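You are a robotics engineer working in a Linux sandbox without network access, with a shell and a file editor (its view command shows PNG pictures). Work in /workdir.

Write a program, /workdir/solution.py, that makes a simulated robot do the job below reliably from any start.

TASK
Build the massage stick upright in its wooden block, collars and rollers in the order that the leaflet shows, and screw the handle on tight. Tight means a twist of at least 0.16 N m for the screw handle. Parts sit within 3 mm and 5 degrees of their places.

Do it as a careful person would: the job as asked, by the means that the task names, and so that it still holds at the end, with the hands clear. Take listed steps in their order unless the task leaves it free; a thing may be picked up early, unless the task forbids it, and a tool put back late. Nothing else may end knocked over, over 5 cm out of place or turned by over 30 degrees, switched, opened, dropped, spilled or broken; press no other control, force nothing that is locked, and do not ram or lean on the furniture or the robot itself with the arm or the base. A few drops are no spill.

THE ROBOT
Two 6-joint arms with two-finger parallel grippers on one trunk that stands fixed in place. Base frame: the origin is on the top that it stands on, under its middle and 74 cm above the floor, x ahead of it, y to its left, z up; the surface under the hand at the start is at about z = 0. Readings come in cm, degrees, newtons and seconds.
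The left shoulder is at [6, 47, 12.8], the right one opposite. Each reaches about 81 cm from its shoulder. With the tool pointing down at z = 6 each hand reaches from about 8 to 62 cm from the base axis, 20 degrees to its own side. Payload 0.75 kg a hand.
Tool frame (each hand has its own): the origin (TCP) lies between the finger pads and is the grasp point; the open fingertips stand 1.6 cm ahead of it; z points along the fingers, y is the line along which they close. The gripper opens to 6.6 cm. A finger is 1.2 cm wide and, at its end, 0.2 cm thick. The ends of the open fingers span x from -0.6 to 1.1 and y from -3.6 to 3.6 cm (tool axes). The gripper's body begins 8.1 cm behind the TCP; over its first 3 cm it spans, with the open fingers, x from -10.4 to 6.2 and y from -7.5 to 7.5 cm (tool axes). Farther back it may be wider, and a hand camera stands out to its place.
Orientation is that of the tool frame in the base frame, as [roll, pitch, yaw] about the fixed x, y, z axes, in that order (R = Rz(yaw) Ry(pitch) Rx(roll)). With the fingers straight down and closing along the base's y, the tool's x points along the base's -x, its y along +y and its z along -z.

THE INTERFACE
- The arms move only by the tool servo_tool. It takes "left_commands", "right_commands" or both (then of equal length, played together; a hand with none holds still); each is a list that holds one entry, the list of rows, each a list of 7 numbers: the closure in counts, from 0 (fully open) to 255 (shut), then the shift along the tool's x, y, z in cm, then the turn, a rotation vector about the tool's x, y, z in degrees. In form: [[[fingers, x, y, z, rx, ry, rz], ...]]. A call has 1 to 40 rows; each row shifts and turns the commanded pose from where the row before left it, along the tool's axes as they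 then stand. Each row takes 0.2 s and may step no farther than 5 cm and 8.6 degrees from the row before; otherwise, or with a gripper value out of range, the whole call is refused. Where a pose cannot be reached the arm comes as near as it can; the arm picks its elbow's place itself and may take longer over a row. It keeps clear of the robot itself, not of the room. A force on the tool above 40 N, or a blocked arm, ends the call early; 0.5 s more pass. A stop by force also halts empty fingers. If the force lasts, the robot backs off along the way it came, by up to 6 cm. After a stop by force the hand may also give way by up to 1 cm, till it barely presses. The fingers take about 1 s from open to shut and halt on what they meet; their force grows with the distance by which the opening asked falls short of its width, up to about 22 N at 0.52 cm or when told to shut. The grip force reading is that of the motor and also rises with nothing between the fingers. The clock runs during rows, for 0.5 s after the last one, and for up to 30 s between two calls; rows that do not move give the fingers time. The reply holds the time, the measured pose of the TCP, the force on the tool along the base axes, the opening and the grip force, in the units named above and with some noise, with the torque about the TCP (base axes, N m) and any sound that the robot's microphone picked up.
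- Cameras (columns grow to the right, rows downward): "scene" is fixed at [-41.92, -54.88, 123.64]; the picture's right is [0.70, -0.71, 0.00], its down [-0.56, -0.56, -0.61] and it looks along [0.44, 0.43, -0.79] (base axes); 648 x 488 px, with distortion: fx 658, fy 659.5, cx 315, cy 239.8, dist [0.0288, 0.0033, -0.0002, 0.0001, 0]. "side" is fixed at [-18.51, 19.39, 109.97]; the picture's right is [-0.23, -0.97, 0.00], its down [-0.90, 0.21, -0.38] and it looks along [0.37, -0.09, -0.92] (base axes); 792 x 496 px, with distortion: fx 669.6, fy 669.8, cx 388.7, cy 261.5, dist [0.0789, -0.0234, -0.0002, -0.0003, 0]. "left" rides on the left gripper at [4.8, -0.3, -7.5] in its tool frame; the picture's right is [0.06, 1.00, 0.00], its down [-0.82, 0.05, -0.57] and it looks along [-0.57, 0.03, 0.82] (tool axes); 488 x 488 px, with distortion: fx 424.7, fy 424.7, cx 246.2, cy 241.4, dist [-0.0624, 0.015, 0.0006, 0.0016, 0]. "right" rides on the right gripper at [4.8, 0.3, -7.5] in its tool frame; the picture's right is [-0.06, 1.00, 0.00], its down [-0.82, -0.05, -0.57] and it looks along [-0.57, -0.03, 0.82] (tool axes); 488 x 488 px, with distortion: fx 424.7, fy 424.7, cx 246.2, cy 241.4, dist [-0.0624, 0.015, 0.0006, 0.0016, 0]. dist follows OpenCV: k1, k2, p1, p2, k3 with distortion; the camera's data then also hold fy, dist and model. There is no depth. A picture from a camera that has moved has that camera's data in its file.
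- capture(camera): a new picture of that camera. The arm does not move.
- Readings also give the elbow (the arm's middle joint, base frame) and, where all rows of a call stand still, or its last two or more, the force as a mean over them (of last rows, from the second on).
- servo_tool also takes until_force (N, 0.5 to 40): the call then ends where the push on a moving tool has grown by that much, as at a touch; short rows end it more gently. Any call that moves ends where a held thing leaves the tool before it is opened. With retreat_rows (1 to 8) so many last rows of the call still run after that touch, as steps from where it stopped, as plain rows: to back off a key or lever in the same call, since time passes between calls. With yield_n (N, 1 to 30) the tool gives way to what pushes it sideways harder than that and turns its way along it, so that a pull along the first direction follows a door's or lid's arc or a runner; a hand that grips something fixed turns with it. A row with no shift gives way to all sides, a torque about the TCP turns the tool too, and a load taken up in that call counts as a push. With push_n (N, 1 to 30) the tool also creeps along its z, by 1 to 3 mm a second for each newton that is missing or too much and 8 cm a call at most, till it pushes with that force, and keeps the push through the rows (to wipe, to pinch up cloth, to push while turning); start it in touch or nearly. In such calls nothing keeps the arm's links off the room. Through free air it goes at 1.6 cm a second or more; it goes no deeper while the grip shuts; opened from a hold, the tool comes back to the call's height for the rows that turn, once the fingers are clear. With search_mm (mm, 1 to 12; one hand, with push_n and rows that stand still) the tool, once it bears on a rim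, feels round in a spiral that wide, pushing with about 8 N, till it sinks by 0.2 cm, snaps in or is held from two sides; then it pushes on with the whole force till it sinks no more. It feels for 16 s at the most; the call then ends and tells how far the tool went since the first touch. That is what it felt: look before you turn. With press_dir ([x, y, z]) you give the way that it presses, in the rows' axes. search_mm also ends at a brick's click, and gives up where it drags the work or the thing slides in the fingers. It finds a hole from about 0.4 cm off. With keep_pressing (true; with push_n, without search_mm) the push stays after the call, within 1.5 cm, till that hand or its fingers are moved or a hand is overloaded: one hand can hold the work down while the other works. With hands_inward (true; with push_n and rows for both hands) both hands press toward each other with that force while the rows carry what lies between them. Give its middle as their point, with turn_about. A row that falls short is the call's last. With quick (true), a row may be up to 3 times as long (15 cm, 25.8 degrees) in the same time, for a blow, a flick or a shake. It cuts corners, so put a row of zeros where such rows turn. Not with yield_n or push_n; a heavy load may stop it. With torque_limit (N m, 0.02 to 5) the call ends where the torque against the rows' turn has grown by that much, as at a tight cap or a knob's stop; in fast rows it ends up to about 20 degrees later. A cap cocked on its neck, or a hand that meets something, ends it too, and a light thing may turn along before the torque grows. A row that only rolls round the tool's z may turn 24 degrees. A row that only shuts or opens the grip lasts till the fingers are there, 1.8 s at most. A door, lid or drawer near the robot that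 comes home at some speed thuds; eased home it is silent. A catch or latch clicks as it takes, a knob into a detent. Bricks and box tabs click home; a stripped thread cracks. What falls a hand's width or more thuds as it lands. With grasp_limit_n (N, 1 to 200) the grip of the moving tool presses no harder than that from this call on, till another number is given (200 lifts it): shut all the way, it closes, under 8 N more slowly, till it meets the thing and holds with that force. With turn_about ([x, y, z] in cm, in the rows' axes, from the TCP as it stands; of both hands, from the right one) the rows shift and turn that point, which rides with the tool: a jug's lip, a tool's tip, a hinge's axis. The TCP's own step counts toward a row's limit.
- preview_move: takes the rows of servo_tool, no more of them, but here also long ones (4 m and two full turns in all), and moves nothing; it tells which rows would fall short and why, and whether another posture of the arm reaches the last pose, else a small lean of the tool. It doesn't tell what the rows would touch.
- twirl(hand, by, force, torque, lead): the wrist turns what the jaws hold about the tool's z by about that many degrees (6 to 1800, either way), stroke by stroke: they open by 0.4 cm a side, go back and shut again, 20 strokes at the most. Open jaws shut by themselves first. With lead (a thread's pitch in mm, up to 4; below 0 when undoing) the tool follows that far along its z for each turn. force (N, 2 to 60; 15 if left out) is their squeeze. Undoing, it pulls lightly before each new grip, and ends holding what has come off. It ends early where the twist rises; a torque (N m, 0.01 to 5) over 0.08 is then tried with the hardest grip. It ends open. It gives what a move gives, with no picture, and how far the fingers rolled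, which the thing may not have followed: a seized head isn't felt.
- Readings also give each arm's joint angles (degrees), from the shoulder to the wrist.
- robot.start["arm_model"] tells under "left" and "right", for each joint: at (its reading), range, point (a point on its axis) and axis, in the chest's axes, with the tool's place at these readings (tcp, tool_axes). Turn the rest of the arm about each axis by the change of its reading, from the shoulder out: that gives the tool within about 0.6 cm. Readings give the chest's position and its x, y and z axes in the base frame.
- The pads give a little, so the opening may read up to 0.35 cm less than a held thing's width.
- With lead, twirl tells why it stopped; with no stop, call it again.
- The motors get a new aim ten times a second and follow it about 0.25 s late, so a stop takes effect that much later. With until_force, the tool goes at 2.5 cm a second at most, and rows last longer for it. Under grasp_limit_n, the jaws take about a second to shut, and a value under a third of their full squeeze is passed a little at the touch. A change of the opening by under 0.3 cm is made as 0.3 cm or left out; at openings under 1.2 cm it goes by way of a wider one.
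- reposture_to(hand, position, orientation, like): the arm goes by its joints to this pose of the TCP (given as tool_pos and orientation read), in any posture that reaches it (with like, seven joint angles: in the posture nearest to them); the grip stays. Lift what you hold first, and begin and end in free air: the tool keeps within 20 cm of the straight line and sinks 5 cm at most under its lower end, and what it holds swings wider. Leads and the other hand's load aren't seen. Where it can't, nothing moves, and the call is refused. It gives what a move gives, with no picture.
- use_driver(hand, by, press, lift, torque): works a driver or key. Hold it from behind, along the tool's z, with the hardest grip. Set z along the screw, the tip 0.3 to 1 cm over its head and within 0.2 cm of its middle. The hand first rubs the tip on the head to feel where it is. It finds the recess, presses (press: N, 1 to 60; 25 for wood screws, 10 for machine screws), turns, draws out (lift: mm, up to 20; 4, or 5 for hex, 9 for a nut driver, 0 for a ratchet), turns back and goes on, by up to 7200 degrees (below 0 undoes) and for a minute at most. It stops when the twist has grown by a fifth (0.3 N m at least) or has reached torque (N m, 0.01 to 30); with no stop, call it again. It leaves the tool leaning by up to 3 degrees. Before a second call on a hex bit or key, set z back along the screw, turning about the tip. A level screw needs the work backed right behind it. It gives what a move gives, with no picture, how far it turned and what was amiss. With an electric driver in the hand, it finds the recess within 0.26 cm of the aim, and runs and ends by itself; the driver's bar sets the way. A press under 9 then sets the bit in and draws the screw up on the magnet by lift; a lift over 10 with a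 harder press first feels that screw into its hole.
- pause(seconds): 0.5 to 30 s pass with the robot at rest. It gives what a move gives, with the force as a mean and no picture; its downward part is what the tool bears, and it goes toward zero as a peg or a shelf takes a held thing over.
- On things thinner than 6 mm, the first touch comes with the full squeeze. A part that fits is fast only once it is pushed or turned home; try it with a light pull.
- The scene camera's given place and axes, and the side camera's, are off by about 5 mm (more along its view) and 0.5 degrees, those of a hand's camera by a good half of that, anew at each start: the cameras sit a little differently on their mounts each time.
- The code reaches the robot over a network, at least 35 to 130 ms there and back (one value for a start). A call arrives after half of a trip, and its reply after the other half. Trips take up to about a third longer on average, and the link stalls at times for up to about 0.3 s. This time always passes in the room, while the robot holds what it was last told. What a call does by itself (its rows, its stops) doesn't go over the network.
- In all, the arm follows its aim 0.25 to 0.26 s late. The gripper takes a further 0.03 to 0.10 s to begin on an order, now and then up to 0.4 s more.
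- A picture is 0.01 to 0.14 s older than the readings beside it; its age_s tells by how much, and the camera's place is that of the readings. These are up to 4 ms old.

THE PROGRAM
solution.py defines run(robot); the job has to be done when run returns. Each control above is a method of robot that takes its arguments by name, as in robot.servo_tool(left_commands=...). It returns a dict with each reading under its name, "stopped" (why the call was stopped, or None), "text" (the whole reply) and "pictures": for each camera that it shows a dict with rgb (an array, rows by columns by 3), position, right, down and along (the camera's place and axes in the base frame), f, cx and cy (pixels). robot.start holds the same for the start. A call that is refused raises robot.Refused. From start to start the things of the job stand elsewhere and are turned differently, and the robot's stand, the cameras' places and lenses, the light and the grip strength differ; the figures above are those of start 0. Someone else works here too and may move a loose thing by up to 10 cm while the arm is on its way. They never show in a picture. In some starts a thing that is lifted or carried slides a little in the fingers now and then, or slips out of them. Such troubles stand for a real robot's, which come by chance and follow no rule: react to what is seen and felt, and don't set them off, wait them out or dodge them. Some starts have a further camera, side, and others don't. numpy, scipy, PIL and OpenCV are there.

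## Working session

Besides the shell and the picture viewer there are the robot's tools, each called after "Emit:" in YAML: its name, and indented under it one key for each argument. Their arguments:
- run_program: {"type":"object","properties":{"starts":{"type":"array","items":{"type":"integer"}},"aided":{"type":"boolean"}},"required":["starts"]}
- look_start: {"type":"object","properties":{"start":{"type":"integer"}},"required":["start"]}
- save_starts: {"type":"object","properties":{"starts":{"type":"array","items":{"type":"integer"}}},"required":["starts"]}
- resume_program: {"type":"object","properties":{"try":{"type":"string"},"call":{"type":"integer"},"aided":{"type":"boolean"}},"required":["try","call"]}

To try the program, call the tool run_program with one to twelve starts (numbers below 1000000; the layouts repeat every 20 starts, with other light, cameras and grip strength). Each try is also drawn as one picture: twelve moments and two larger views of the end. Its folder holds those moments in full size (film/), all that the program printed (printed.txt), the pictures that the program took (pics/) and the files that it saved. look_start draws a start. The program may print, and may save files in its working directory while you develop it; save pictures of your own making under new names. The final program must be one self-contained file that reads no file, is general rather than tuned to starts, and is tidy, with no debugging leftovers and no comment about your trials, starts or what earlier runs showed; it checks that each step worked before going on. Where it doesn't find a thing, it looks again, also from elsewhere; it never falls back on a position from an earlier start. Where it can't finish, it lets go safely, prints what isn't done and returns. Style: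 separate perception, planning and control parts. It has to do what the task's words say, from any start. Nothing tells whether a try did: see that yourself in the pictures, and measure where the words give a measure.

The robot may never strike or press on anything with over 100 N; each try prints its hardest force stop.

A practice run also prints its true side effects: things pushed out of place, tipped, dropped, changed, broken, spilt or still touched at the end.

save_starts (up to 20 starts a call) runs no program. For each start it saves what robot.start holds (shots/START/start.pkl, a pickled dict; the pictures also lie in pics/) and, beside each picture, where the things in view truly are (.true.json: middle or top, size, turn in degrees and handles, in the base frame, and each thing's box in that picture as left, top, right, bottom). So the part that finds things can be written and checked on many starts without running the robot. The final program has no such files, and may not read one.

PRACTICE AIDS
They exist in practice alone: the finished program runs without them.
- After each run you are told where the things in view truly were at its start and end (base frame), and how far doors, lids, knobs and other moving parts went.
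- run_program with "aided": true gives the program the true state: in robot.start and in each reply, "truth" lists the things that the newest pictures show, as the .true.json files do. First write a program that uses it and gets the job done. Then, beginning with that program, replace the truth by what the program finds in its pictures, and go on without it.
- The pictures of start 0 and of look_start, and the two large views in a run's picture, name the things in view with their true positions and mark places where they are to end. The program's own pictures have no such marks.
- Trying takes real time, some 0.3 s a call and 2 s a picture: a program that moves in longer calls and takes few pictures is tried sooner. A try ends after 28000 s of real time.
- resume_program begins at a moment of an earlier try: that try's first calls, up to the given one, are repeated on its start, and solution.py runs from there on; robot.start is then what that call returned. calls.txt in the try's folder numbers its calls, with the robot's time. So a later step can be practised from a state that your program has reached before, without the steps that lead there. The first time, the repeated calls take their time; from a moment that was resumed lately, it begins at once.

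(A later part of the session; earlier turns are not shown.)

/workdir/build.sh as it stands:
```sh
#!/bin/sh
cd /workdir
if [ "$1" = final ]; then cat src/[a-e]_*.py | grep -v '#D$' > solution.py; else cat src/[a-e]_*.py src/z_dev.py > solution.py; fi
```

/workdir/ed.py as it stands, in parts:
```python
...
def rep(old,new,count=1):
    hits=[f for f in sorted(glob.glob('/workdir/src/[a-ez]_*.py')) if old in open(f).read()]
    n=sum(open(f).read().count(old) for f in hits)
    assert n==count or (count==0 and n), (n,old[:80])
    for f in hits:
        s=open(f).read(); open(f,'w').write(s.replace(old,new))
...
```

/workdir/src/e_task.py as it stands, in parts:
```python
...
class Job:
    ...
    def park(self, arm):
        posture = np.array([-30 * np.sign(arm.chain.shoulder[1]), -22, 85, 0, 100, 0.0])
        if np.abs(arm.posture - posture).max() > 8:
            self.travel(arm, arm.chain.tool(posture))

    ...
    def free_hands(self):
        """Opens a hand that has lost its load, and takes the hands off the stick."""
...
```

```bash
cd /workdir && cat src/b_perception.py
```

```text
# ======================================================================================
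# Perception
# ======================================================================================

SHAPES = {kind: [lathe(piece) for piece in pieces] for kind, pieces in PROFILES.items()}
OPEN = 6.6
PAD = np.array([0.3, 0.0, 0.6])
# The finger on the tool's +y side, from its inner face; first the two corners of its tip.
FINGER = np.array([(0.96, 0, 1.35), (0, 0, 1.4), (-0.85, 0, -6.3), (2.6, 1.7, -5), (-2.3, 2.4, -5)])


def fingers(width):
    return [(FINGER + [0, width / 2, 0]) * [1, side, 1] for side in (-1, 1)]


def surface(part):
    return carry(pose(part.centre, basis(part.axis)), np.vstack(SHAPES[part.kind]))


def wood_colour(pictures):
    """The table's colour as one camera shows it."""
    rgb = np.vstack([picture["rgb"][::4, ::4].reshape(-1, 3) for picture in pictures]) + 4.0
    red, blue = np.log(rgb[:, 0] / rgb[:, 1]), np.log(rgb[:, 2] / rgb[:, 1])
    wood = (red > 0.18) & (red < 0.55) & (blue < -0.26) & (blue > -0.8) & (rgb[:, 1] > 40)
    if wood.mean() < 0.03:
        raise Setback("the camera does not show the table")
    return np.median(rgb[wood], 0)


def sample(image, pixels):
    """The image between its pixels; zero outside it."""
    flat = np.asarray(pixels, np.float32).reshape(1, -1, 2)
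    image = np.asarray(image, np.float32)
    runs = [cv2.remap(image, flat[:, k:k + 30000], None, cv2.INTER_LINEAR)[0] for k in range(0, flat.shape[1], 30000)]
    return np.concatenate(runs).reshape(np.shape(pixels)[:-1] + image.shape[2:])


def blobs(mask, least):
    """The pixels of each connected patch of the mask."""
    mask = cv2.morphologyEx(mask.astype(np.uint8), cv2.MORPH_OPEN, np.ones((3, 3)))
    count, labels, stats, _ = cv2.connectedComponentsWithStats(mask)
    return [np.argwhere(labels == k)[:, ::-1] for k in range(1, count) if stats[k, 4] >= least]


class View:
    """A picture with its camera's pose. Its colours are judged against the table's wood."""

    def __init__(self, picture, frame, wood):
        self.frame = frame
        self.focal = np.array([picture["f"], picture.get("fy", picture["f"])])
        self.middle = np.array([picture["cx"], picture["cy"]])
        self.dist = np.array(picture.get("dist", np.zeros(5)), float)
        self.tint = (cv2.GaussianBlur(picture["rgb"].astype(np.float32), (0, 0), 0.8) + 4) / np.float32(wood)
        r, self.grey, b = cv2.split(self.tint)
        red, blue = np.log(r / self.grey), np.log(b / self.grey)
        self.cool = (self.grey + b - 2 * r) / (1 + self.grey)
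        teal = -1.4 * red - blue > 0.35
        plain = np.where(teal, 0, 1.6 * blue - 1.2 * red)
        self.masks = {"orange": 1.6 * red - 1.8 * blue > 0.5, "teal": teal,
                      "pale": (plain > 0.45) & (self.grey > 0.55), "dark": (plain > 0.25) & (self.grey < 0.75)}
        self.masks["wood"] = ~np.any(list(self.masks.values()), 0)
        self.masks["plain"] = (plain > 0.3) & (self.grey > 0.3)
        self.clear = np.ones(r.shape, np.uint8)
        self.rgb, self.wood = picture["rgb"], wood  #D
        self.dbg = []  #D

    @property
    def position(self):
        return self.frame[:3, 3]

    def contrast(self, colour):
        """An image in which things of that colour stand out brightly from wood."""
        if colour == "dark":
            return np.minimum(self.cool, 0.15) - np.minimum(self.grey, 1.0)
        return {"orange": -self.cool, "white": 0.3 * self.grey}.get(colour, self.cool)

    def project(self, points):
        local = (np.asarray(points, float) - self.position) @ self.frame[:3, :3]
        depth = np.maximum(local[..., 2], 0.1)
        x, y = local[..., 0] / depth, local[..., 1] / depth
        k1, k2, p1, p2, k3 = self.dist
        r = np.minimum(x * x + y * y, 2.0)
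        gain = 1 + r * (k1 + r * (k2 + r * k3)) + np.clip(2 * p1 * y + 2 * p2 * x, -0.1, 0.1)
        return np.stack([x * gain + p2 * r, y * gain + p1 * r], -1) * self.focal + self.middle

    def rays(self, pixels):
        flat = (np.asarray(pixels, float) - self.middle) / self.focal
        ideal = cv2.undistortPoints(flat.reshape(-1, 1, 2), np.eye(3), self.dist).reshape(flat.shape)
        return unit(np.concatenate([ideal, np.ones_like(ideal[..., :1])], -1)) @ self.frame[:3, :3].T

    def on_level(self, rays, height):
        return self.position + rays * (height - self.position[2]) / np.minimum(rays[..., 2:], -1e-3)

    def scale(self, point):
        """Pixels per cm at a point."""
        return self.focal[0] / max((point - self.position) @ self.frame[:3, 2], 3.0)

    def hide(self, points, margin=5):
        """Marks what lies behind a convex thing as not seen."""
        points = points[(points - self.position) @ self.frame[:3, 2] > -2.0]
        if len(points):
            hull = cv2.convexHull(np.int32(self.project(points)))
            cv2.fillConvexPoly(self.clear, hull, 0)
            cv2.polylines(self.clear, [hull], True, 0, 2 * margin)

    def without(self, things):
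        view = copy(self)
        view.clear = self.clear.copy()
        for points in things:
            view.hide(points, 1)
        return view


def share(views, colour, points):
    """For each point, the share of the views seeing it in which it has that colour."""
    hits, seen = 0.0, 0.3
    for view in views:
        both = sample(np.dstack([view.masks[colour] & view.clear, view.clear]), view.project(points))
        hits, seen = hits + both[..., 0], seen + both[..., 1]
    return hits / seen


def outline(view, part, count=90):
    """Points of the part that lie on its silhouette, and the outward normals there in the picture."""
    pieces = [carry(pose(part.centre, basis(part.axis)), piece) for piece in SHAPES[part.kind]]
    hulls = [piece[cv2.convexHull(np.float32(view.project(piece)), returnPoints=False)[:, 0]] for piece in pieces]
    polygons, points, normals = [view.project(hull) @ [1, 1j] for hull in hulls], [], []
    for hull in hulls:
        loop = np.vstack([hull, hull[:1]])
        length = np.r_[0, np.cumsum(norm(np.cross(np.diff(loop, axis=0), unit(hull - view.position))))]
        before, here, after = (np.column_stack([np.interp((np.arange(count) + lead) / count * length[-1], length, c)
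                                                for c in loop.T]) for lead in (0.1, 0.5, 0.9))
        keep, pixels = np.ones(count, bool), view.project(here) @ [1, 1j]
        for other, corners in zip(hulls, polygons):
            if other is not hull:
                keep &= np.imag((pixels[:, None] - corners) * np.conj(np.roll(corners, -1) - corners)).min(1) < 0
        points.append(here[keep])
        normals.append((unit(view.project(after) - view.project(before))[:, ::-1] * [1, -1])[keep])
    return np.vstack(points), np.vstack(normals)


def find_edges(layers, starts, normals, reach):
    """Along each normal, the steepest fall of the first layer that has the second on its inner side."""
    steps = np.arange(-reach - 3, reach + 2.01, 0.5)
    value, inside, clear = np.moveaxis(sample(layers, starts[:, None] + normals[:, None] * steps[:, None]), 2, 0)
    fall = value[:, 2:-6] - value[:, 8:]
    merit = fall * (inside[:, :-8] > 0.4) * (clear[:, 8:] > 0.9) * (1 - 0.3 * (steps[5:-3] / reach) ** 2)
    lines, best = np.arange(len(starts)), np.argmax(merit[:, 1:-1], 1) + 1
    before, at, after = (fall[lines, best + k] for k in (-1, 0, 1))
    shift = np.clip(0.5 * (after - before) / np.maximum(2 * at - before - after, 1e-6), -1, 1)
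    return starts + normals * (steps[5:-3][best] + 0.5 * shift)[:, None], merit[lines, best] > 0.06


def fit_part(view, part, turns=(), reach=0.7, colour=None, needed=0.35):
    """Moves a part, and turns it about the given axes, till its silhouette lies on the picture's edges.

    The quality of the result is the share of its visible outline on which edges were found; at
    least the needed share of the outline counts as visible.
    """
    own = COLOUR[part.kind]
    inside = (view.masks[own] | view.masks["plain"] & (own in ("pale", "dark"))) & view.clear
    layers = np.float32(np.dstack([view.contrast(colour or own), inside, view.clear]))
    turns = np.reshape(turns, (-1, 3))
    for span in (reach, 0.6 * reach, 0.25, 0.15):
        points, normals = outline(view, part)
        pixels, scale = view.project(points), view.scale(part.centre)
        visible = sample(view.clear, pixels + 2 * normals) > 0.9
        edges, found = find_edges(layers, pixels, normals, max(2, round(span * scale)))
        found &= visible
        if found.sum() < 18:
            return Part(part.kind, part.centre, part.axis, 0.0)
        points, normals, edges, centre = points[found], normals[found], edges[found], part.centre
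        slack = 0.4 + scale * {"knobbly": 0.08, "handle": 0.03, "foot": 0.03}.get(part.kind, 0.012)

        def motion(x):
            return shifted(pivoted(np.eye(4), rotation(x[3:] @ turns), centre), x[:3])

        def misfit(x):
            return np.sum((view.project(carry(motion(x), points)) - edges) * normals, 1) / slack

        x = least_squares(lambda x: np.r_[misfit(x), 0.3 * x[:3], 0.1 * x[3:]], np.zeros(3 + len(turns)),
                          loss="soft_l1" if span == reach else "cauchy", ftol=1e-4).x
        part = part.moved(motion(x))
    part.quality = np.sum(np.abs(misfit(x)) < 2) / max(visible.sum(), needed * len(visible))
    view.dbg.append((edges, view.project(outline(view, part)[0])))  #D
    return part


def looks_right(view, ring):
    """Whether a ring shows its bore where that should be in sight, and is as white or as grey as its kind."""
    facing = ring.axis @ unit(view.position - ring.centre)
    face = pose(ring.centre, basis(np.sign(facing) * ring.axis)) @ pose(HALF[ring.kind] * UP)
    bore, rim, body, table = (sample(view.grey, view.project(points)) for points in (
        carry(face, lathe([(-0.15, 0.3)], 8)), carry(face, lathe([(0, 1.05)], 12)),
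        0.75 * surface(ring) + 0.25 * ring.centre, ring.centre + lathe([(0, 4.0)], 24)))
    low, high = {"collar": (1.35, np.inf), "smooth": (0, 1.7)}.get(ring.kind, (0, np.inf))
    whiteness = np.percentile(body, 85) / np.clip(np.percentile(table, 60), 0.6, 1.2)
    return low < whiteness < high and (abs(facing) < 0.35 or bore.min() < 0.8 * np.median(rim))


def bore_merit(view, ring):
    """How well the two rims of the bore's chamfer lie on edges of the picture."""
    half = HALF[ring.kind] * np.sign(ring.axis @ (view.position - ring.centre))
    rims = ((half, 0.71), (half - 0.15 * np.sign(half), 0.56))
    sides = lathe([(z, radius + side) for side in (-0.05, 0.05) for z, radius in rims])
    inner, outer = sample(view.grey, view.project(carry(pose(ring.centre, basis(ring.axis)), sides))).reshape(2, -1)
    return np.tanh(12 * np.abs(outer - inner) / (outer + inner + 0.1)).mean()


def fit_load(view, load):
    """A part between the fingers, which may have slid, and swung about the line from pad to pad."""
    def swung(part, angles, centre):
        return [part.moved(pivoted(np.eye(4), rotation(angle * view.tool[:3, 1]), centre)) for angle in angles]

    pad = carry(view.tool, PAD)
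    starts = swung(load, (0, -20, 20, -40, 40, -60, 60), pad)
    if load.kind == "handle":
        # Its bulges repeat, so a fit that has shifted along the axis has to be clearly better.
        overhang = (load.centre - pad) @ load.axis
        fits = [fit_part(view, start, basis(start.axis).T[:2]) for start in starts]
        return max(fits, key=lambda fit: fit.quality - 0.25 * abs((fit.centre - pad) @ fit.axis - overhang))
    starts += [load.moved(pose(slide * load.axis)) for slide in (-1.2, 1.2)]
    fit = max((fit_part(view, start) for start in starts), key=lambda fit: fit.quality)
    for angles in (range(-80, 81, 2), range(-8, 9)):
        fit = fit_part(view, max(swung(fit, angles, fit.centre), key=lambda ring: bore_merit(view, ring)), reach=0.3)
    if HALF[load.kind] * norm(np.cross(fit.axis, load.axis)) < 0.1:
        fit.axis = load.axis
    return fit


def guesses(kind, spots):
    """How parts of that kind may lie in a patch of their colour: for each part, the ways to try."""
    spread, ways = np.linalg.eigh(np.cov(spots.T))
    width, length = 4 * np.sqrt(np.abs(spread[1:])) / RADIUS[kind]
    centre, across, along = spots.mean(0), ways[:, 1], ways[:, 2]
    if kind == "handle":
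        shifts, axes = (0,) if 1.4 < width < 4.7 and 3.0 < length < 13 else (), [along, -along, UP, -UP]
    else:
        shifts = () if width < 0.6 or length > 6 else (0,) if length < 3.4 else (-1, 1)
        axes = [UP, across, along] + [unit(UP + way) for way in (across, -across, along, -along)]
    return [[Part(kind, centre + shift * RADIUS[kind] * along, axis) for axis in axes] for shift in shifts]


def best_fit(view, ways, tolerance):
    """Of the ways in which one part may lie, the one that suits the view best, as a list of one or none."""
    fits = []
    for guess in ways:
        handle, flat = guess.kind == "handle", guess.axis[2] == 1
        part = fit_part(view, guess, UP if handle or flat else basis(guess.axis).T[:2], needed=0.8)
        height = abs(part.centre[2] - part.rest) - (PLATE_TOP if part.centre[2] > part.rest else 0)
        if part.quality > 0.65 and height < tolerance * view.position[2] and (handle or looks_right(view, part)):
            doubt = 0 if abs(part.axis[2]) > 0.88 else 0.15 if abs(part.axis[2]) < 0.25 else 0.3
            fits.append((part.quality - doubt + (0 if handle else bore_merit(view, part)), part))
            if flat and fits[0][0] > 1.3:
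                break
            if not (flat or handle):
                part.axis, part.quality = part.axis if doubt else UP, 0.74 * part.quality
    return [part for _, part in best_first(fits)[:1]]


def on_wood(view, part):
    """Whether the part is near enough to tell, and has the table round it."""
    points, normals = outline(view, part)
    around = view.project(points) + normals * max(4, 0.6 * view.scale(part.centre))
    wood = sample(view.masks["wood"] & view.clear, around).sum() / max(sample(view.clear, around).sum(), 1)
    return norm(part.centre - view.position) < min(20 + 55 * wood, 70)


def find_parts(view, kinds=RINGS + ("handle",), tolerance=0.08):
    """The parts on the table. Their distance, judged by their size, may be off by that share."""
    found = []
    for kind in kinds:
        for pixels in blobs(view.masks[COLOUR[kind]] & view.clear, 150):
            spots = view.on_level(view.rays(pixels[::1 + len(pixels) // 1500]), min(HALF[kind], RADIUS[kind]))
            found += [part for ways in guesses(kind, spots) for part in best_fit(view, ways, tolerance)]
    return found


def find_foot(views, spots, stack_top):
    """Among spots on the table, the one where a slim column of that height hides the wood in every view."""
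    heights = np.linspace(6.0, stack_top - 0.5, 6)
    around = share(views, "wood", spots[:, None] + lathe([(height, 4.0) for height in heights], 6)).mean(1)
    merits = around - 2 * share(views, "wood", spots[:, None] + grid([0], [0], heights)).max(1)
    log('foot', merits.max(), spots[np.argmax(merits)], np.max(merits * (norm(spots - spots[np.argmax(merits)]) > 4)))  #D
    if merits.max() < 0.4:
        return None
    peak = (merits > merits.max() - 0.1) & (norm(spots - spots[np.argmax(merits)]) < 3)
    foot = Part("foot", spots[peak].mean(0) + FOOT_MIDDLE * UP, UP)
    if stack_top > STACK_FOOT:
        return foot
    fits = [(view, fit_part(view, foot, reach=1.2)) for view in views]
    places = [view.on_level(unit(fit.centre - view.position), FOOT_MIDDLE) for view, fit in fits if fit.quality > 0.5]
    return Part("foot", np.median(places, 0), UP) if places else None


def find_plate(views, foot):
    """The pose of the block's square plate, from the edges that surround the foot."""
    side = grid([PLATE_HALF - 0.4, PLATE_HALF + 0.7], np.arange(-5, 5.1), [PLATE_TOP]).reshape(2, -1, 3)

    def contrast(angle):
        rim = np.stack([side @ about(2, angle + 90 * k).T for k in range(4)], 1) + foot.centre * FLAT
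        total = 0.0
        for view in views:
            pixels = view.project(rim)
            inner, outer = sample(view.grey / view.tint[..., 0], pixels)
            total += np.sum(np.where(np.abs(inner - outer) < 0.2, inner - outer, 0) * sample(view.clear, pixels).min(0))
        return total

    return pose(foot.centre * FLAT, about(2, max(np.arange(0, 90, 3.0), key=contrast)))


def page_points(places, spots):
    """Spots (across, up) of the leaflet's page for each place (x, y of its lower edge, facing)."""
    across, up = np.transpose(spots)
    lean = np.radians(PAGE_LEAN)
    local = np.column_stack([-np.where(up > 0, up * np.sin(lean), up), across, np.maximum(up, 0) * np.cos(lean)])
    return local @ np.swapaxes(about(2, places[..., 2]), -1, -2) + (places * FLAT)[..., None, :]


def disc_merit(views, places, gap=0.6):
    dark = share(views, "dark", page_points(places, DISC + max(0.85 * DISC_RADIUS - gap, 0.5) * circle(10)))
    pale = share(views, "pale", page_points(places, DISC + (DISC_RADIUS + min(gap, 1.2)) * circle(10)))
    return np.mean(dark * pale, -1)


def find_leaflet(views, places):
    """The place at which the page's pale edge borders on wood and its dark disc on pale paper."""
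    def merit(places, gap):
        edge = PAGE_WIDTH / 2
        inner, outer = (np.vstack([grid(np.linspace(-18, 18, 8), [way * gap]),
                                   grid([way * gap - edge, edge - way * gap], [2, 5, 8, 11])]) for way in (1, -1))
        pale = share(views, "pale", page_points(places, np.vstack([inner, grid([-10, 0, 10], [12, 22])])))
        rim = pale[:, :16] * share(views, "wood", page_points(places, outer))
        return (rim.mean(1) + 0.5 * disc_merit(views, places, gap)) * pale[:, 16:].mean(1)

    middles = share(views, "pale", page_points(places, [(-12, 4), (8, 4), (-9, 14), (0, 14), (9, 14)])).mean(1)
    places = places[np.argsort(-middles)[:4000]]
    for gap, step in ((3.0, 1.0), (1.5, 0.4), (0.6, 0.15), (0.3, 0.0)):
        merits = merit(places, gap)
        best = places[np.argmax(merits)]
        places = best + grid(*[np.arange(-4, 5)] * 3) * step * [1, 1, 2]
    log('leaflet', best, merits.max(), disc_merit(views, best))  #D
    return best if merits.max() > 0.15 else None


def read_panel(view, place, middle):
    """The roller that the panel round that spot of the page adds, or None where the view does not show it."""
    window = view.project(page_points(place, middle + grid(*[np.linspace(-2.4, 2.4, 25)] * 2))).reshape(25, 25, 2)
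    paper = sample(view.masks["pale"] & view.clear, window)
    if sample(view.clear, window).min() < 0.5 or paper[:, [0, -1]].mean() < 0.9:
        return None
    patch = sample(view.tint, window)
    patch = cv2.blur(patch / np.percentile(patch, 75, axis=(0, 1)), (7, 7)).reshape(-1, 3)
    red, green, _ = patch[np.argmin(patch.sum(1))]
    log('panel', middle, red, green)  #D
    if not 0.12 < green < 0.58:
        return None
    return "knobbly" if red > 1.28 * green else "ribbed" if red < 0.83 * green else "smooth"


def read_roller(views, place, middle):
    """The roller that a panel adds, if that reading leads by two views."""
    votes = [read_panel(view, place, middle) for view in views]
    second, first = sorted(RINGS, key=votes.count)[-2:]
    return first if votes.count(first) >= votes.count(second) + 2 else None


def find_stud(view, guess):
    """The rod's tip, which shows from straight above as concentric edges."""
    offsets = 0.025 * grid(*[np.arange(-96, 97)] * 2, [0]).reshape(193, 193, 3)
    pixels = view.project(guess + offsets)
    across, along = np.gradient(sample(np.log(view.tint), pixels), 0.025, axis=(0, 1))
    slope = np.sum((across + 1j * along) ** 2, -1) * sample(view.clear, pixels)
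    slope /= np.abs(slope) + 4.0
    spokes = offsets[72:-72, 72:-72] @ [1, 1j, 0]
    rims = sum(np.exp(-((np.abs(spokes) - radius) / 0.045) ** 2) for radius in (0.3, 0.4, 0.49))
    kernel = rims / rims.sum() * np.exp(2j * np.angle(spokes))
    merit = sum(cv2.filter2D(part(slope).copy(), -1, part(kernel).copy()) for part in (np.real, np.imag))
    merit *= norm(offsets) < 1.8
    stud = guess + offsets.reshape(-1, 3)[np.argmax(merit)]
    log('    stud', stud, stud - guess, merit.max())  #D
    view.dbg.append((view.project(stud[None]), view.project(stud + lathe([(0, 0.7)], 24))))  #D
    return stud if merit.max() > 0.25 else None


def handle_gap(view, top):
    """The height of the handle's mouth over the collar whose upper face is at top; None without a handle.

    It is measured from the collar's lower edge to the dark groove over the handle's flange.
    """
    if share([view], "dark", top + grid([0], [0], np.arange(3, 9))).mean() < 0.5:
        return None
    heights = np.arange(-2.2, 4.2, 0.025)
    fronts = top + about(2, np.arange(-15, 16, 3)) @ unit((view.position - top) * FLAT) * RADIUS["collar"]
    _, green, blue = sample(np.log(view.tint), view.project(fronts[:, None] + heights[:, None] * UP)).mean(0).T
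    collar = heights[4 + np.argmax((blue[8:] - blue[:-8]) * (heights[4:-4] < -0.2))]
    gaps = heights[8:] - collar - 2.07
    return gaps[np.argmax(np.where(np.abs(gaps - GAP_SEATED) < 1.0, green[:-8] - 3 * green[8:], -np.inf))]


def lies_on_stack(view, place, below):
    """Whether a view from the side shows the ring at that place of the rod, on a part of the kind below.

    The ring has to hide the face that it lies on; on its own kind, its upper face has to show.
    """
    kind, white = place.kind, place.kind == "collar"
    fit = fit_part(view, place, reach=0.9, colour="white" if white else None)
    sight = fit.centre - view.position
    centre = view.position + sight * norm((place.centre - view.position) * FLAT) / norm(sight * FLAT)
    lower, upper = (centre + lathe([(side * HALF[kind], RADIUS[kind] - 0.45)], 16) for side in (-1, 1))
    coloured = share([view], COLOUR[kind], upper if below == kind else lower).mean() > 0.5
    bright = np.median(sample(view.grey, view.project(upper))) > 1.15
    log('    on stack', fit.quality, centre - place.centre, coloured, bright)  #D
    return fit.quality > 0.25 and abs(centre[2] - place.centre[2]) < 0.7 and coloured and (bright or not white)


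def find_fingertips(views):
    """The pixels of the two open fingers' foremost corners, from what is dark in all of the views."""
    dark = np.percentile([view.grey - view.cool for view in views], 75, axis=0) < 0.65
    height, width = dark.shape
    tips = []
    for side in (1, -1):
        patches = [p for p in blobs(dark, height * width // 50) if side * (p[:, 0].mean() - width / 2) < 0]
        if not patches:
            raise Setback("the camera does not show its fingers")
        pixels = max(patches, key=len)
        tips.append(pixels[np.argmax(pixels @ [0.7 * side, -1])])
    return np.array(tips)


class Twist:
    """The twist between the two hands, in N m beyond what their wrists feel while the handle runs freely.

    The handle is tight once both wrists have felt a lasting twist and it has been turned on for a few steps.
    """

    BEARING, LASTING, LIMIT, STEPS = 0.13, 0.2, 0.42, 8

    def __init__(self):
        self.idle, self.felt, self.bearing = [], [], 0

    def note(self, torques, stopped=None):
        twists = torques - np.median(self.idle or [torques], 0)
        if twists.min() < self.BEARING:
            self.idle.append(torques)
        self.bearing = self.STEPS if stopped or twists.min() > self.BEARING else max(self.bearing - 1, 0)
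        self.felt = self.felt + [twists] if self.bearing and not stopped else []
        log('      twist', torques, twists, self.bearing, len(self.felt), [(a.reading('force'), float(a.reading('grip_width')), float(a.reading('grasp_force'))) for a in _S['job'].arms])  #D

    @property
    def lasting(self):
        return max((np.mean(self.felt[k:k + 3], 0).min() for k in range(len(self.felt) - 2)), default=0)

    @property
    def tight(self):
        return self.lasting > (self.LASTING if len(self.felt) >= self.STEPS else self.LIMIT)


class Calibration:
    """Where an arm's tool and camera truly are, given what its motors read."""

    # Expected sizes of: joint offsets, joint sag under load, the camera's shift and turn on its mount.
    SPREAD = np.array([1.5, 1.5, 1.5, 4, 3, 3, 1e-3, 0.1, 0.2, 1, 1, 1e-3, 0.3, 0.3, 0.3, 0.4, 0.4, 0.4])

    def __init__(self, chain, mount):
        self.chain, self.nominal = chain, mount
        self.errors = np.zeros(len(self.SPREAD))
        self.tip_rays = None
        self.sightings = []

    @property
    def mount(self):
        return pose(self.errors[12:15]) @ self.nominal @ pose(np.zeros(3), rotation(self.errors[15:]))

    def true(self, read):
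        return read + self.errors[:6] - self.errors[6:12] * self.chain.load(read)

    def read(self, true):
        return 2 * true - self.true(true)

    def camera(self, read):
        return self.chain.tool(self.true(read)) @ self.mount

    def note(self, read, view, parts):
        self.sightings += [(read, carry(np.linalg.inv(view.frame), part.centre), RINGS.index(part.kind))
                           for part in parts if part.kind in RINGS and part.upright and part.quality > 0.75]

    def set_tips(self, rays):
        """Places the camera on its mount by the directions in which it sees the fingertips."""
        def misfit(errors):
            self.errors = errors
            return self.own_misfit()

        self.tip_rays = rays
        self.errors = least_squares(misfit, 0 * self.errors).x

    def own_misfit(self):
        tips = carry(np.linalg.inv(self.mount), [finger[0] for finger in fingers(OPEN)])
        return np.r_[self.errors / self.SPREAD, np.ravel(unit(tips) - self.tip_rays) / 0.004]


def calibrate(calibrations, radii):
    """Adjusts the arms till each ring lies on the table, and at one place, in all its sightings.

    Sightings closer together than a radius count as one ring; the radii are tried in turn.
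    """
    reads = [np.array([sighting[0] for sighting in c.sightings]).reshape(-1, 6) for c in calibrations]
    if sum(map(len, reads)) < 6:
        raise Setback("too few of the parts are in sight")
    local, kinds = (np.array([sighting[k] for c in calibrations for sighting in c.sightings]) for k in (1, 2))
    rest, noise = np.array([HALF[kind] for kind in RINGS])[kinds], 0.04 + 0.0015 * norm(local)

    def landed(x):
        for c, errors in zip(calibrations, np.split(x[len(RINGS):], len(calibrations))):
            c.errors = errors * c.SPREAD
        cameras = np.concatenate([c.camera(read) for c, read in zip(calibrations, reads)])
        sights = np.einsum("nij,nj->ni", cameras[:, :3, :3], local)
        stretch = (rest - cameras[:, 2, 3]) / sights[:, 2]
        return cameras[:, :2, 3] + sights[:, :2] * stretch[:, None], stretch - 1 - 0.015 * x[kinds]

    def misfit(x):
        spots, stretch = landed(x)
        seen = np.r_[np.ravel((spots - mean @ spots) / noise[:, None]), stretch / 0.012]
        tamed = np.sign(seen) * 2 * np.sqrt(np.log1p(seen ** 2 / 4))
        return np.concatenate([tamed, x[:len(RINGS)]] + [c.own_misfit() for c in calibrations])

    x = np.concatenate([np.zeros(len(RINGS))] + [c.errors / c.SPREAD for c in calibrations])
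    for radius in radii:
        spots = landed(x)[0]
        mean = ((norm(spots[:, None] - spots) <= radius) & (kinds[:, None] == kinds)) / noise ** 2
        mean /= mean.sum(1, keepdims=True)
        x = least_squares(misfit, x, ftol=1e-4).x
    landed(x)
    spots, stretch = landed(x)  #D
    log('calib', len(kinds), 'size', 0.015 * x[:4] * 100, 'xy med/90', np.percentile(norm(spots - mean @ spots), [50, 90]), 'range%', 100 * np.median(np.abs(stretch)))  #D
    for c in calibrations: log('   ', c.errors)  #D
```

```bash
cd /workdir && cat src/z_dev.py ed.py; ls runs | tail -20
```

```text
import pickle as _pickle, time as _time, os as _os
np.set_printoptions(suppress=True, linewidth=200, precision=2, legacy='1.25')
_S = {'n': 0, 'truth': {}, 'views': [], 'robot': None, 'out': '.'}
def log(*a):
    s = ' '.join([f"[{_S['n']}]"] + [f"{x.kind}{x.centre}{x.axis}q{x.quality:.2f}" if isinstance(x, Part) else f'{x:.2f}' if isinstance(x, (float, np.floating)) else str(x) for x in a])
    if _S.get('file'): _S['file'].write(s + '\n'); _S['file'].flush()
    if not _S.get('file') or (str(a[0]).strip()[:3].isupper() and a[0] not in ('ON', 'SETBACK', 'STOPPED', 'STROKE', 'ORDER') and 'thud' not in s): print(s[:200], flush=True)
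def truth_of(name):
    return [(t.get('centre'), t.get('yaw'), t.get('tilt')) for t in _S['truth'] if name in t['name']]
def truth_error(part):
    ts = truth_of(part.kind)
    if not ts: return ''
    t = min(ts, key=lambda t: norm(part.centre - t[0])); return f"err{part.centre - t[0]} tilt {t[2]}"
def check_scene(scene):
    for p in scene.parts: log('  part', p, p.sure)
    log('  foot', scene.foot, heading(scene.plate[:3, 0]))
def _flush():
    for n, v in _S['views']:
        im = v.rgb[:, :, ::-1].copy(); im[v.clear == 0] //= 2; im[v.clear == 0, 0] += 30
        for e, m in v.dbg:
            for pts, c in ((m, (0, 255, 0)), (e, (0, 0, 255))):
                for p in np.round(pts).astype(int):
                    if 0 <= p[0] < im.shape[1] and 0 <= p[1] < im.shape[0]: im[p[1], p[0]] = c
        if v.dbg or not _os.path.exists(f"{_S['out']}/v{n}.png"): cv2.imwrite(f"{_S['out']}/v{n}.png", im)
    _S['views'] = []
def seen_view(v):
    if len(_S['views']) > 20: _flush()
    n = _S['ids'].get(id(v.rgb), 0); _S['views'].append((n, v)); j = _S.get('job')
    if _S.get('vf') and j and hasattr(j, 'scene'):
        a = min(j.arms, key=lambda a: norm(a.tool[:3, 3] - v.tool[:3, 3])); L = a.load; sc = j.scene
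        _pickle.dump((n, v.frame, v.wood, np.packbits(v.clear), v.tool, dict(stud=sc.stud, foot=sc.foot and sc.foot.centre, stack=list(sc.stack), leaflet=sc.leaflet, plate=sc.plate,
            parts=[(p.kind, p.centre, p.axis, p.quality) for p in sc.parts], errors=[b.calibration.errors for b in j.arms],
            load=L and (L.kind, L.centre, L.axis), width=float(a.reading('grip_width')), closure=a.closure, truth=_S['truth'])), _S['vf']); _S['vf'].flush()
class _Rec:
    def __init__(s, robot):
        s.r = robot; s.start = robot.start; s.Refused = robot.Refused; s.f = open('rec.pkl', 'wb') if _S['out'] == '.' else None; _S['ids'] = {}
        if s.f: _pickle.dump(s.start, s.f); _S['file'] = open('log.txt', 'w'); _S['vf'] = open('views.pkl', 'wb')
    def __getattr__(s, name):
        def call(**kw):
            o = getattr(s.r, name)(**kw); _S['n'] += 1
            if s.f: _pickle.dump((name, kw, o), s.f); s.f.flush()
            if o.get('truth'): _S['truth'] = o['truth']
            for p in (o.get('pictures') or {}).values(): _S['ids'][id(p['rgb'])] = _S['n']
            t = o.get('text', '')
            if o.get('stopped'): log('STOPPED', o['stopped'])
            for line in t.split('\n'):
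                if name != 'preview_move' and ('heard' in line or 'short by' in line or 'as near as' in line): log('TEXT', line[:230])
            return o
        return call
_init = Job.__init__
def _init2(s, r): _S['job'] = s; _init(s, r)
Job.__init__ = _init2
def _scenario(name):
    rnd = np.random.default_rng(_START)
    def attempt(j, f, n=8):
        for _ in range(n):
            try: return f()
            except Setback as e:
                log('SETBACK', e)
                with suppress(Setback): j.free_hands()
        raise Setback('dev: gave up')
    def drop(j):
        a = j.arm; az = j.planner.mountings(a, a.load)[0][1]; c = j.planner.path(a, a.chain.solve(j.planner.above_stud(a, az)))
        P = [q for x, y in zip(c, c[1:]) for q in a.rows(lambda t: x + t * (y - x), 3.0, 7.5)]; P += P[-1:] * 2
        lo = next(i for i, q in enumerate(P) if a.chain.tool(q)[2, 3] > 12); k = int(rnd.uniform(lo - 2, len(P) - 3))
        rows = a.commands(P[:k + 3])
        for r in rows[k:]: r[0] = 0
        if len(rows) > 40: a.link.move(**{a.side + '_commands': [rows[:-40]]})
        a.link.move(**{a.side + '_commands': [rows[-40:]]}); kind = a.load.kind; a.load = None; a.grip(0)
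        j.arms[0].link.robot.pause(seconds=6); a.picture(); T = truth_of(kind if kind != 'handle' else 'screw'); log('DROPPED', kind, a.tool[:3, 3], T)
        if sum(t[0][2] > -5 for t in T) < j.order.count(kind): del j.order[len(j.scene.stack)]; log('LOST', kind); return True
    def mess(j):
        j.survey()
        while j.missing:
            k = len(j.scene.stack); attempt(j, j.take_next)
            if drop(j): continue
            try:
                if j.missing == ['handle']: attempt(j, lambda: (j.take_next(), j.line_up())); log('HANDLE lined up'); break
                j.step = j.thread
                while len(j.scene.stack) == k: attempt(j, lambda: j.step())
            except Setback:
                log('GAVE UP', j.order[k]); del j.order[k]; j.withdraw()
    def lay(j):
        a = j.arm; t = next(j.planner.set_downs(a, a.load)); p = t[:3, 3] * FLAT + 3.6 * UP
        t = j.planner.ranked(a, [[pose(p + 5 * UP, hand_axes(z, -46)), pose(p, hand_axes(z, -46))] for z in range(0, 360, 20)], a.load)[0][1]
        j.travel(a, t[0]); a.settle(t[1], .4); kind = a.load.kind; j.release(a); a.picture(); log('LAID', kind, truth_of(kind))
    def rings(j):
        j.survey(); j.order = ['knobbly', 'smooth', 'ribbed', 'collar', 'smooth', 'knobbly', 'ribbed', 'collar', 'handle']
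        for k in range(4):
            for how in name:
                attempt(j, j.take_next); (drop if how == 'd' else lay)(j)
            j.step = j.thread
            while len(j.scene.stack) == k: attempt(j, lambda: j.step())
    def handle(j):
        j.survey(); j.order = ['handle'] + j.order[:-1]
        for tilt in (10, -15, -43):
            attempt(j, j.take_next); attempt(j, j.line_up); j.free_hands(); j.put_down(j.arm)
            p = j.scene.loose('handle')[0]; ax = hand_axes(heading(p.axis), tilt); g = pose(p.centre - p.axis - ax @ PAD, ax)
            for a in [a for a in j.arms if j.planner.ranked(a, [[backed(g, 9), g]], without=p)][:1]:
                j.pick(a, p, g); log('SWUNG', a.load); a.load = TURNING_GRIP.moved(np.eye(4))
                attempt(j, lambda: (j.take_next(), j.line_up())); j.free_hands(); j.put_down(j.arm)
            attempt(j, j.take_next); drop(j)
        attempt(j, j.take_next)
    Job.build = {'h': handle, 'm': mess}.get(name, rings)
try: _START = int(_os.getcwd().split('start')[-1])
except ValueError: _START = int(_os.environ.get('START', -1))
if _START >= 1000: _scenario({1: 'h', 2: 'm', 3: 'l'}[_START // 1000])
_run = run
def run(robot):
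    t = _time.time(); c = _time.process_time()
    try: _run(_Rec(robot))
    finally: _flush(); log('END real', _time.time() - t, 'cpu', _time.process_time() - c)
import glob
def rep(old,new,count=1):
    hits=[f for f in sorted(glob.glob('/workdir/src/[a-ez]_*.py')) if old in open(f).read()]
    n=sum(open(f).read().count(old) for f in hits)
    assert n==count or (count==0 and n), (n,old[:80])
    for f in hits:
        s=open(f).read(); open(f,'w').write(s.replace(old,new))
def between(a,b,new):
    hits=[f for f in sorted(glob.glob('/workdir/src/[a-ez]_*.py')) if a in open(f).read()]
    assert len(hits)==1,(hits,a)
    s=open(hits[0]).read(); i=s.index(a); j=s.index(b,i+1) if b else len(s); open(hits[0],'w').write(s[:i]+new+s[j:])
026_start58
026_start59
026_start60
026_start61
026_start62
027_start63
027_start64
027_start65
027_start66
027_start67
027_start68
028_start65
030_start65
031_start65
032_start66
032_start69
032_start70
032_start71
032_start72
032_start73
```

```bash
cd /workdir && python3 - <<'E'
from ed import *
rep('''                with suppress(Setback):
                    self.free_hands()

    def withdraw''','''                with suppress(Setback):
                    self.free_hands()
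                    if isinstance(setback, NoWay):
                        self.park(self.helper)

    def withdraw''')
E
mkdir -p tmp/src_v7 && cp src/*.py tmp/src_v7/ && ./build.sh final && python3 tmp/unused.py; ./build.sh && python3 -c "import solution"
```

```text
UNDEFINED ask {'refusal'}
UNDEFINED build {'setback'}
UNDEFINED run {'setback'}
1862 lines; longest 120
```

Emit:
run_program:
  starts: [74,75,76,77,78,79]
  aided: true

```text
start 74: the program ran to its end; ended at 904 s after 584 calls; force stops 0; side effects: none; picture: runs/033_start74/film.png
truly, at the start (base frame, cm): end collar middle [31.6, -20.6, 0.5], turned -95.0 degrees; knobbly roller middle [0.9, 13.0, 1.2], turned 89.0 degrees; smooth roller middle [6.5, -29.9, 1.2], turned -119.0 degrees; ribbed roller middle [7.1, 23.8, 1.2], turned 116.0 degrees; ribbed roller middle [28.4, -7.9, 1.2], turned -126.0 degrees; smooth roller middle [29.9, 1.7, 1.2], turned 18.0 degrees; knobbly roller middle [7.5, -21.9, 1.2], turned -152.0 degrees; end collar middle [13.5, 18.6, 0.5], turned 84.0 degrees; screw handle middle [11.2, -14.0, 1.7], turned -162.0 degrees; leaflet middle [47.8, 23.2, 13.3], turned -79.0 degrees
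truly, at the end (base frame, cm): end collar middle [13.4, 0.3, 10.7], turned -178.0 degrees; knobbly roller middle [13.4, 0.3, 24.4], turned 125.0 degrees; smooth roller middle [13.4, 0.2, 14.8], turned -52.0 degrees; ribbed roller middle [13.4, 0.3, 19.6], turned -137.0 degrees; ribbed roller middle [13.4, 0.2, 17.2], turned -158.0 degrees; smooth roller middle [13.4, 0.3, 22.0], turned -20.0 degrees; knobbly roller middle [13.4, 0.2, 12.4], turned -55.0 degrees; end collar middle [13.4, 0.3, 26.1], turned 158.0 degrees; screw handle middle [13.4, 0.3, 31.5], turned -53.0 degrees; leaflet middle [47.8, 23.2, 13.3], turned -79.0 degrees
Trying again: the handle has swung in the fingers.
Trying again: the right arm was stopped: stopped in row 1 (right hand): the held thing left the tool; the commanded pose is now the measured one.
[354]   AGAIN handle[ 14.36 -14.02   1.65][-0.96 -0.27  0.  ]q1.00
[393]    GAP 0.85 [13.07  0.2  27.27] [([13.5, 0.0, 32.2], -39.0, 0)]
[576] TURNED 2181.02 True
[582] GAP 0.23 [([13.4, 0.3, 31.5], -53.0, 0)] [([13.4, 0.3, 14.6], -105.0, 0)]
Built: collar, knobbly, smooth, ribbed, ribbed, smooth, knobbly, collar, handle. The handle is tight, at 0.31 N m.
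[584] END real 2070.12 cpu 84.01

start 75: the program ran to its end; ended at 872 s after 584 calls; force stops 0; side effects: none; picture: runs/033_start75/film.png
truly, at the start (base frame, cm): end collar middle [19.4, 15.1, 0.5], turned 33.0 degrees; knobbly roller middle [7.6, 23.9, 1.2], turned 46.0 degrees; smooth roller middle [32.9, -30.8, 1.2], turned -40.0 degrees; ribbed roller middle [5.2, 34.2, 1.2], turned 78.0 degrees; ribbed roller middle [0.9, -34.6, 1.2], turned 42.0 degrees; smooth roller middle [-1.1, 12.2, 1.2], turned -44.0 degrees; knobbly roller middle [23.5, -14.1, 1.2], turned 33.0 degrees; end collar middle [23.8, -1.9, 0.5], turned -76.0 degrees; screw handle middle [17.9, -24.0, 1.7], turned 92.0 degrees; leaflet middle [43.1, 16.5, 13.3], turned -84.0 degrees; handled rod middle [13.5, 0.0, 14.6], turned -90.0 degrees; wooden block middle [13.5, 0.0, 2.3], turned -90.0 degrees
truly, at the end (base frame, cm): end collar middle [13.4, 0.0, 10.7], turned 107.0 degrees; knobbly roller middle [13.4, 0.0, 12.4], turned 124.0 degrees; smooth roller middle [13.5, 0.0, 14.8], turned -151.0 degrees; ribbed roller middle [13.4, 0.0, 17.2], turned -138.0 degrees; ribbed roller middle [13.4, 0.0, 19.6], turned -101.0 degrees; smooth roller middle [13.4, 0.0, 22.0], turned -79.0 degrees; knobbly roller middle [13.4, 0.0, 24.4], turned -85.0 degrees; end collar middle [13.5, 0.0, 26.1], turned -85.0 degrees; screw handle middle [13.4, 0.0, 31.5], turned 7.0 degrees; leaflet middle [43.1, 16.5, 13.3], turned -84.0 degrees
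Trying again: the ribbed has swung in the fingers.
Trying again: the ribbed has swung in the fingers.
Trying again: the handle is no longer where it was.
[354]   AGAIN handle[ 19.36 -35.46   1.65][-0.08  1.    0.  ]q1.00
[396]    GAP 0.83 [13.52 -0.09 27.21] [([13.5, -0.2, 32.2], 21.0, 0)]
[576] TURNED 2167.99 True
[582] GAP 0.10 [([13.4, 0.0, 31.5], 7.0, 0)] [([13.4, 0.0, 14.6], -104.0, 0)]
Built: collar, knobbly, smooth, ribbed, ribbed, smooth, knobbly, collar, handle. The handle is tight, at 0.23 N m.
[584] END real 1765.57 cpu 89.67

start 76: the program ran to its end; ended at 960 s after 646 calls; force stops 0; side effects: none; picture: runs/033_start76/film.png
truly, at the start (base frame, cm): end collar middle [30.4, -3.7, 0.5], turned 39.0 degrees; knobbly roller middle [18.1, 22.1, 1.2], turned 100.0 degrees; smooth roller middle [20.6, -32.5, 1.2], turned -42.0 degrees; ribbed roller middle [18.4, 44.1, 1.2], turned -131.0 degrees; ribbed roller middle [0.9, 16.9, 1.2], turned -43.0 degrees; smooth roller middle [5.5, 28.5, 1.2], turned 35.0 degrees; knobbly roller middle [6.5, -18.6, 1.2], turned -131.0 degrees; end collar middle [21.7, 33.7, 0.5], turned -49.0 degrees; screw handle middle [25.9, 6.3, 1.7], turned 49.0 degrees; handled rod middle [13.5, 10.0, 14.6], turned -90.0 degrees; wooden block middle [13.5, 10.0, 2.3], turned -90.0 degrees; leaflet middle [43.2, 34.4, 13.3], turned -89.0 degrees
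truly, at the end (base frame, cm): end collar middle [13.6, 10.0, 26.1], turned 73.0 degrees; knobbly roller middle [13.5, 10.0, 12.4], turned 111.0 degrees; smooth roller middle [13.5, 10.0, 22.0], turned -169.0 degrees; ribbed roller middle [13.5, 10.0, 19.6], turned -137.0 degrees; ribbed roller middle [13.5, 10.0, 17.2], turned -88.0 degrees; smooth roller middle [13.5, 10.0, 14.8], turned 90.0 degrees; knobbly roller middle [13.5, 10.0, 24.4], turned 73.0 degrees; end collar middle [13.5, 10.0, 10.7], turned 160.0 degrees; screw handle middle [13.6, 10.0, 31.5], turned 138.0 degrees; leaflet middle [43.2, 34.4, 13.3], turned -89.0 degrees; handled rod middle [13.6, 10.0, 14.6], turned -99.0 degrees; wooden block middle [13.5, 10.0, 2.3], turned -90.0 degrees
Trying again: the ribbed does not sit well in the fingers.
Trying again: the ribbed does not sit well in the fingers.
Trying again: the ribbed does not sit well in the fingers.
[229] TEXT left hand out of reach, approached as far as the arm can: row 1 (row 1: the arm can't take that pose from this posture; short by 0.0 cm and 3.0 degrees)
Trying again: the ribbed is no longer where it was.
[236]   AGAIN ribbed[16.58 -6.79  2.08][0.86 0.51 0.04]q0.74
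[238]   AGAIN ribbed[16.58 -6.79  2.08][0.86 0.51 0.04]q0.74
[428]    GAP 0.83 [13.07  9.89 27.37] [([13.6, 10.0, 32.2], 147.0, 0)]
[638] TURNED 2182.34 True
[644] GAP 0.10 [([13.6, 10.0, 31.5], 138.0, 0)] [([13.6, 10.0, 14.6], -99.0, 0)]
Built: collar, knobbly, smooth, ribbed, ribbed, smooth, knobbly, collar, handle. The handle is tight, at 0.30 N m.
[646] END real 1969.85 cpu 96.12

start 77: the program ran to its end; ended at 909 s after 602 calls; force stops 0; side effects: none; picture: runs/033_start77/film.png
truly, at the start (base frame, cm): end collar middle [22.7, 17.3, 0.5], turned 23.0 degrees; knobbly roller middle [13.7, 27.2, 1.2], turned 93.0 degrees; smooth roller middle [2.5, -31.1, 1.2], turned -24.0 degrees; ribbed roller middle [1.1, 8.8, 1.2], turned 139.0 degrees; ribbed roller middle [11.6, -8.2, 1.2], turned -165.0 degrees; smooth roller middle [14.8, 20.2, 1.2], turned -148.0 degrees; knobbly roller middle [22.2, -5.2, 1.2], turned -160.0 degrees; end collar middle [3.9, 18.9, 0.5], turned -152.0 degrees; screw handle middle [29.2, -21.0, 1.7], turned 38.0 degrees; leaflet middle [43.2, 26.1, 13.3], turned -76.0 degrees
truly, at the end (base frame, cm): end collar middle [13.6, 4.9, 10.7], turned -124.0 degrees; knobbly roller middle [13.6, 5.0, 12.4], turned -68.0 degrees; smooth roller middle [13.6, 5.0, 22.0], turned 86.0 degrees; ribbed roller middle [13.6, 4.9, 19.6], turned 112.0 degrees; ribbed roller middle [13.6, 4.9, 17.2], turned 112.0 degrees; smooth roller middle [13.6, 5.0, 14.8], turned 145.0 degrees; knobbly roller middle [13.6, 5.0, 24.4], turned 136.0 degrees; end collar middle [13.6, 5.0, 26.1], turned 139.0 degrees; screw handle middle [13.6, 5.0, 31.5], turned -47.0 degrees; leaflet middle [43.2, 26.1, 13.3], turned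 -76.0 degrees; handled rod middle [13.6, 4.9, 14.6], turned -110.0 degrees
[373]    GAP 0.88 [13.78  4.81 27.43] [([13.5, 4.9, 32.2], -27.0, 0)]
[594] TURNED 2167.78 True
[600] GAP 0.13 [([13.6, 5.0, 31.5], -47.0, 0)] [([13.6, 4.9, 14.6], -110.0, 0)]
Built: collar, knobbly, smooth, ribbed, ribbed, smooth, knobbly, collar, handle. The handle is tight, at 0.21 N m.
[602] END real 1836.96 cpu 84.35

start 78: the program ran to its end; ended at 983 s after 664 calls; force stops 0; side effects: none; picture: runs/033_start78/film.png
truly, at the start (base frame, cm): end collar middle [26.9, -28.1, 0.5], turned 44.0 degrees; knobbly roller middle [16.2, 26.6, 1.2], turned 176.0 degrees; smooth roller middle [24.1, -10.4, 1.2], turned -169.0 degrees; ribbed roller middle [4.5, 26.4, 1.2], turned -151.0 degrees; ribbed roller middle [11.8, -18.1, 1.2], turned 18.0 degrees; smooth roller middle [23.5, -2.3, 1.2], turned -95.0 degrees; knobbly roller middle [13.9, -2.9, 1.2], turned 22.0 degrees; end collar middle [0.1, 34.6, 0.5], turned 5.0 degrees; screw handle middle [33.6, -19.2, 1.7], turned -176.0 degrees; leaflet middle [37.5, 32.7, 13.3], turned -85.0 degrees
truly, at the end (base frame, cm): end collar middle [13.3, 10.1, 26.1], turned -52.0 degrees; knobbly roller middle [13.3, 10.0, 12.4], turned -126.0 degrees; smooth roller middle [13.3, 10.0, 22.0], turned -176.0 degrees; ribbed roller middle [13.3, 10.0, 17.2], turned -120.0 degrees; ribbed roller middle [13.2, 10.0, 19.6], turned 120.0 degrees; smooth roller middle [13.2, 10.0, 14.8], turned -123.0 degrees; knobbly roller middle [13.3, 10.1, 24.4], turned -62.0 degrees; end collar middle [13.2, 10.0, 10.7], turned 103.0 degrees; screw handle middle [13.2, 10.0, 31.5], turned -83.0 degrees; leaflet middle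 [37.5, 32.7, 13.3], turned -85.0 degrees; handled rod middle [13.2, 10.0, 14.6], turned -121.0 degrees; wooden block middle [13.3, 10.1, 2.3], turned -91.0 degrees
[382]    GAP 0.85 [13.61  9.81 27.46] [([13.4, 9.9, 32.2], -52.0, 0)]
[656] TURNED 2214.89 True
[662] GAP 0.15 [([13.2, 10.0, 31.5], -83.0, 0)] [([13.2, 10.0, 14.6], -121.0, 0)]
Built: collar, knobbly, smooth, ribbed, ribbed, smooth, knobbly, collar, handle. The handle is tight, at 0.41 N m.
[664] END real 2261.91 cpu 83.82

start 79: the program ran to its end; ended at 975 s after 701 calls; force stops 0; side effects: none; picture: runs/033_start79/film.png
truly, at the start (base frame, cm): end collar middle [20.3, -28.2, 0.5], turned 47.0 degrees; knobbly roller middle [20.2, 32.8, 1.2], turned -126.0 degrees; smooth roller middle [18.1, -20.3, 1.2], turned 55.0 degrees; ribbed roller middle [9.4, 30.6, 1.2], turned -90.0 degrees; ribbed roller middle [19.8, -11.7, 1.2], turned 96.0 degrees; smooth roller middle [3.2, 20.9, 1.2], turned 123.0 degrees; knobbly roller middle [2.8, -22.2, 1.2], turned 124.0 degrees; end collar middle [-3.2, 35.8, 0.5], turned 37.0 degrees; screw handle middle [15.9, -3.9, 1.7], turned -25.0 degrees; leaflet middle [47.5, 30.8, 13.3], turned -78.0 degrees
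truly, at the end (base frame, cm): end collar middle [13.5, 9.9, 10.7], turned -90.0 degrees; knobbly roller middle [13.4, 9.9, 12.4], turned 140.0 degrees; smooth roller middle [13.5, 10.0, 22.0], turned -140.0 degrees; ribbed roller middle [13.5, 9.9, 17.2], turned 173.0 degrees; ribbed roller middle [13.5, 10.0, 19.6], turned 79.0 degrees; smooth roller middle [13.5, 10.0, 14.8], turned 113.0 degrees; knobbly roller middle [13.5, 10.0, 24.4], turned -138.0 degrees; end collar middle [13.5, 9.9, 26.1], turned 175.0 degrees; screw handle middle [13.5, 10.0, 31.5], turned -58.0 degrees; leaflet middle [47.5, 30.8, 13.3], turned -78.0 degrees; handled rod middle [13.5, 10.0, 14.6], turned -104.0 degrees; wooden block middle [13.5, 10.0, 2.3], turned -90.0 degrees
Trying again: the collar is no longer where it was.
[55]   AGAIN collar[-1.33 29.62  0.5 ][0. 0. 1.]q0.74
[416]    GAP 0.90 [13.65  9.57 27.4 ] [([13.5, 10.0, 32.2], -44.0, 0)]
[693] TURNED 2151.92 True
[699] GAP 0.13 [([13.5, 10.0, 31.5], -58.0, 0)] [([13.5, 10.0, 14.6], -104.0, 0)]
Built: collar, knobbly, smooth, ribbed, ribbed, smooth, knobbly, collar, handle. The handle is tight, at 0.31 N m.
[701] END real 2261.95 cpu 88.92
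```

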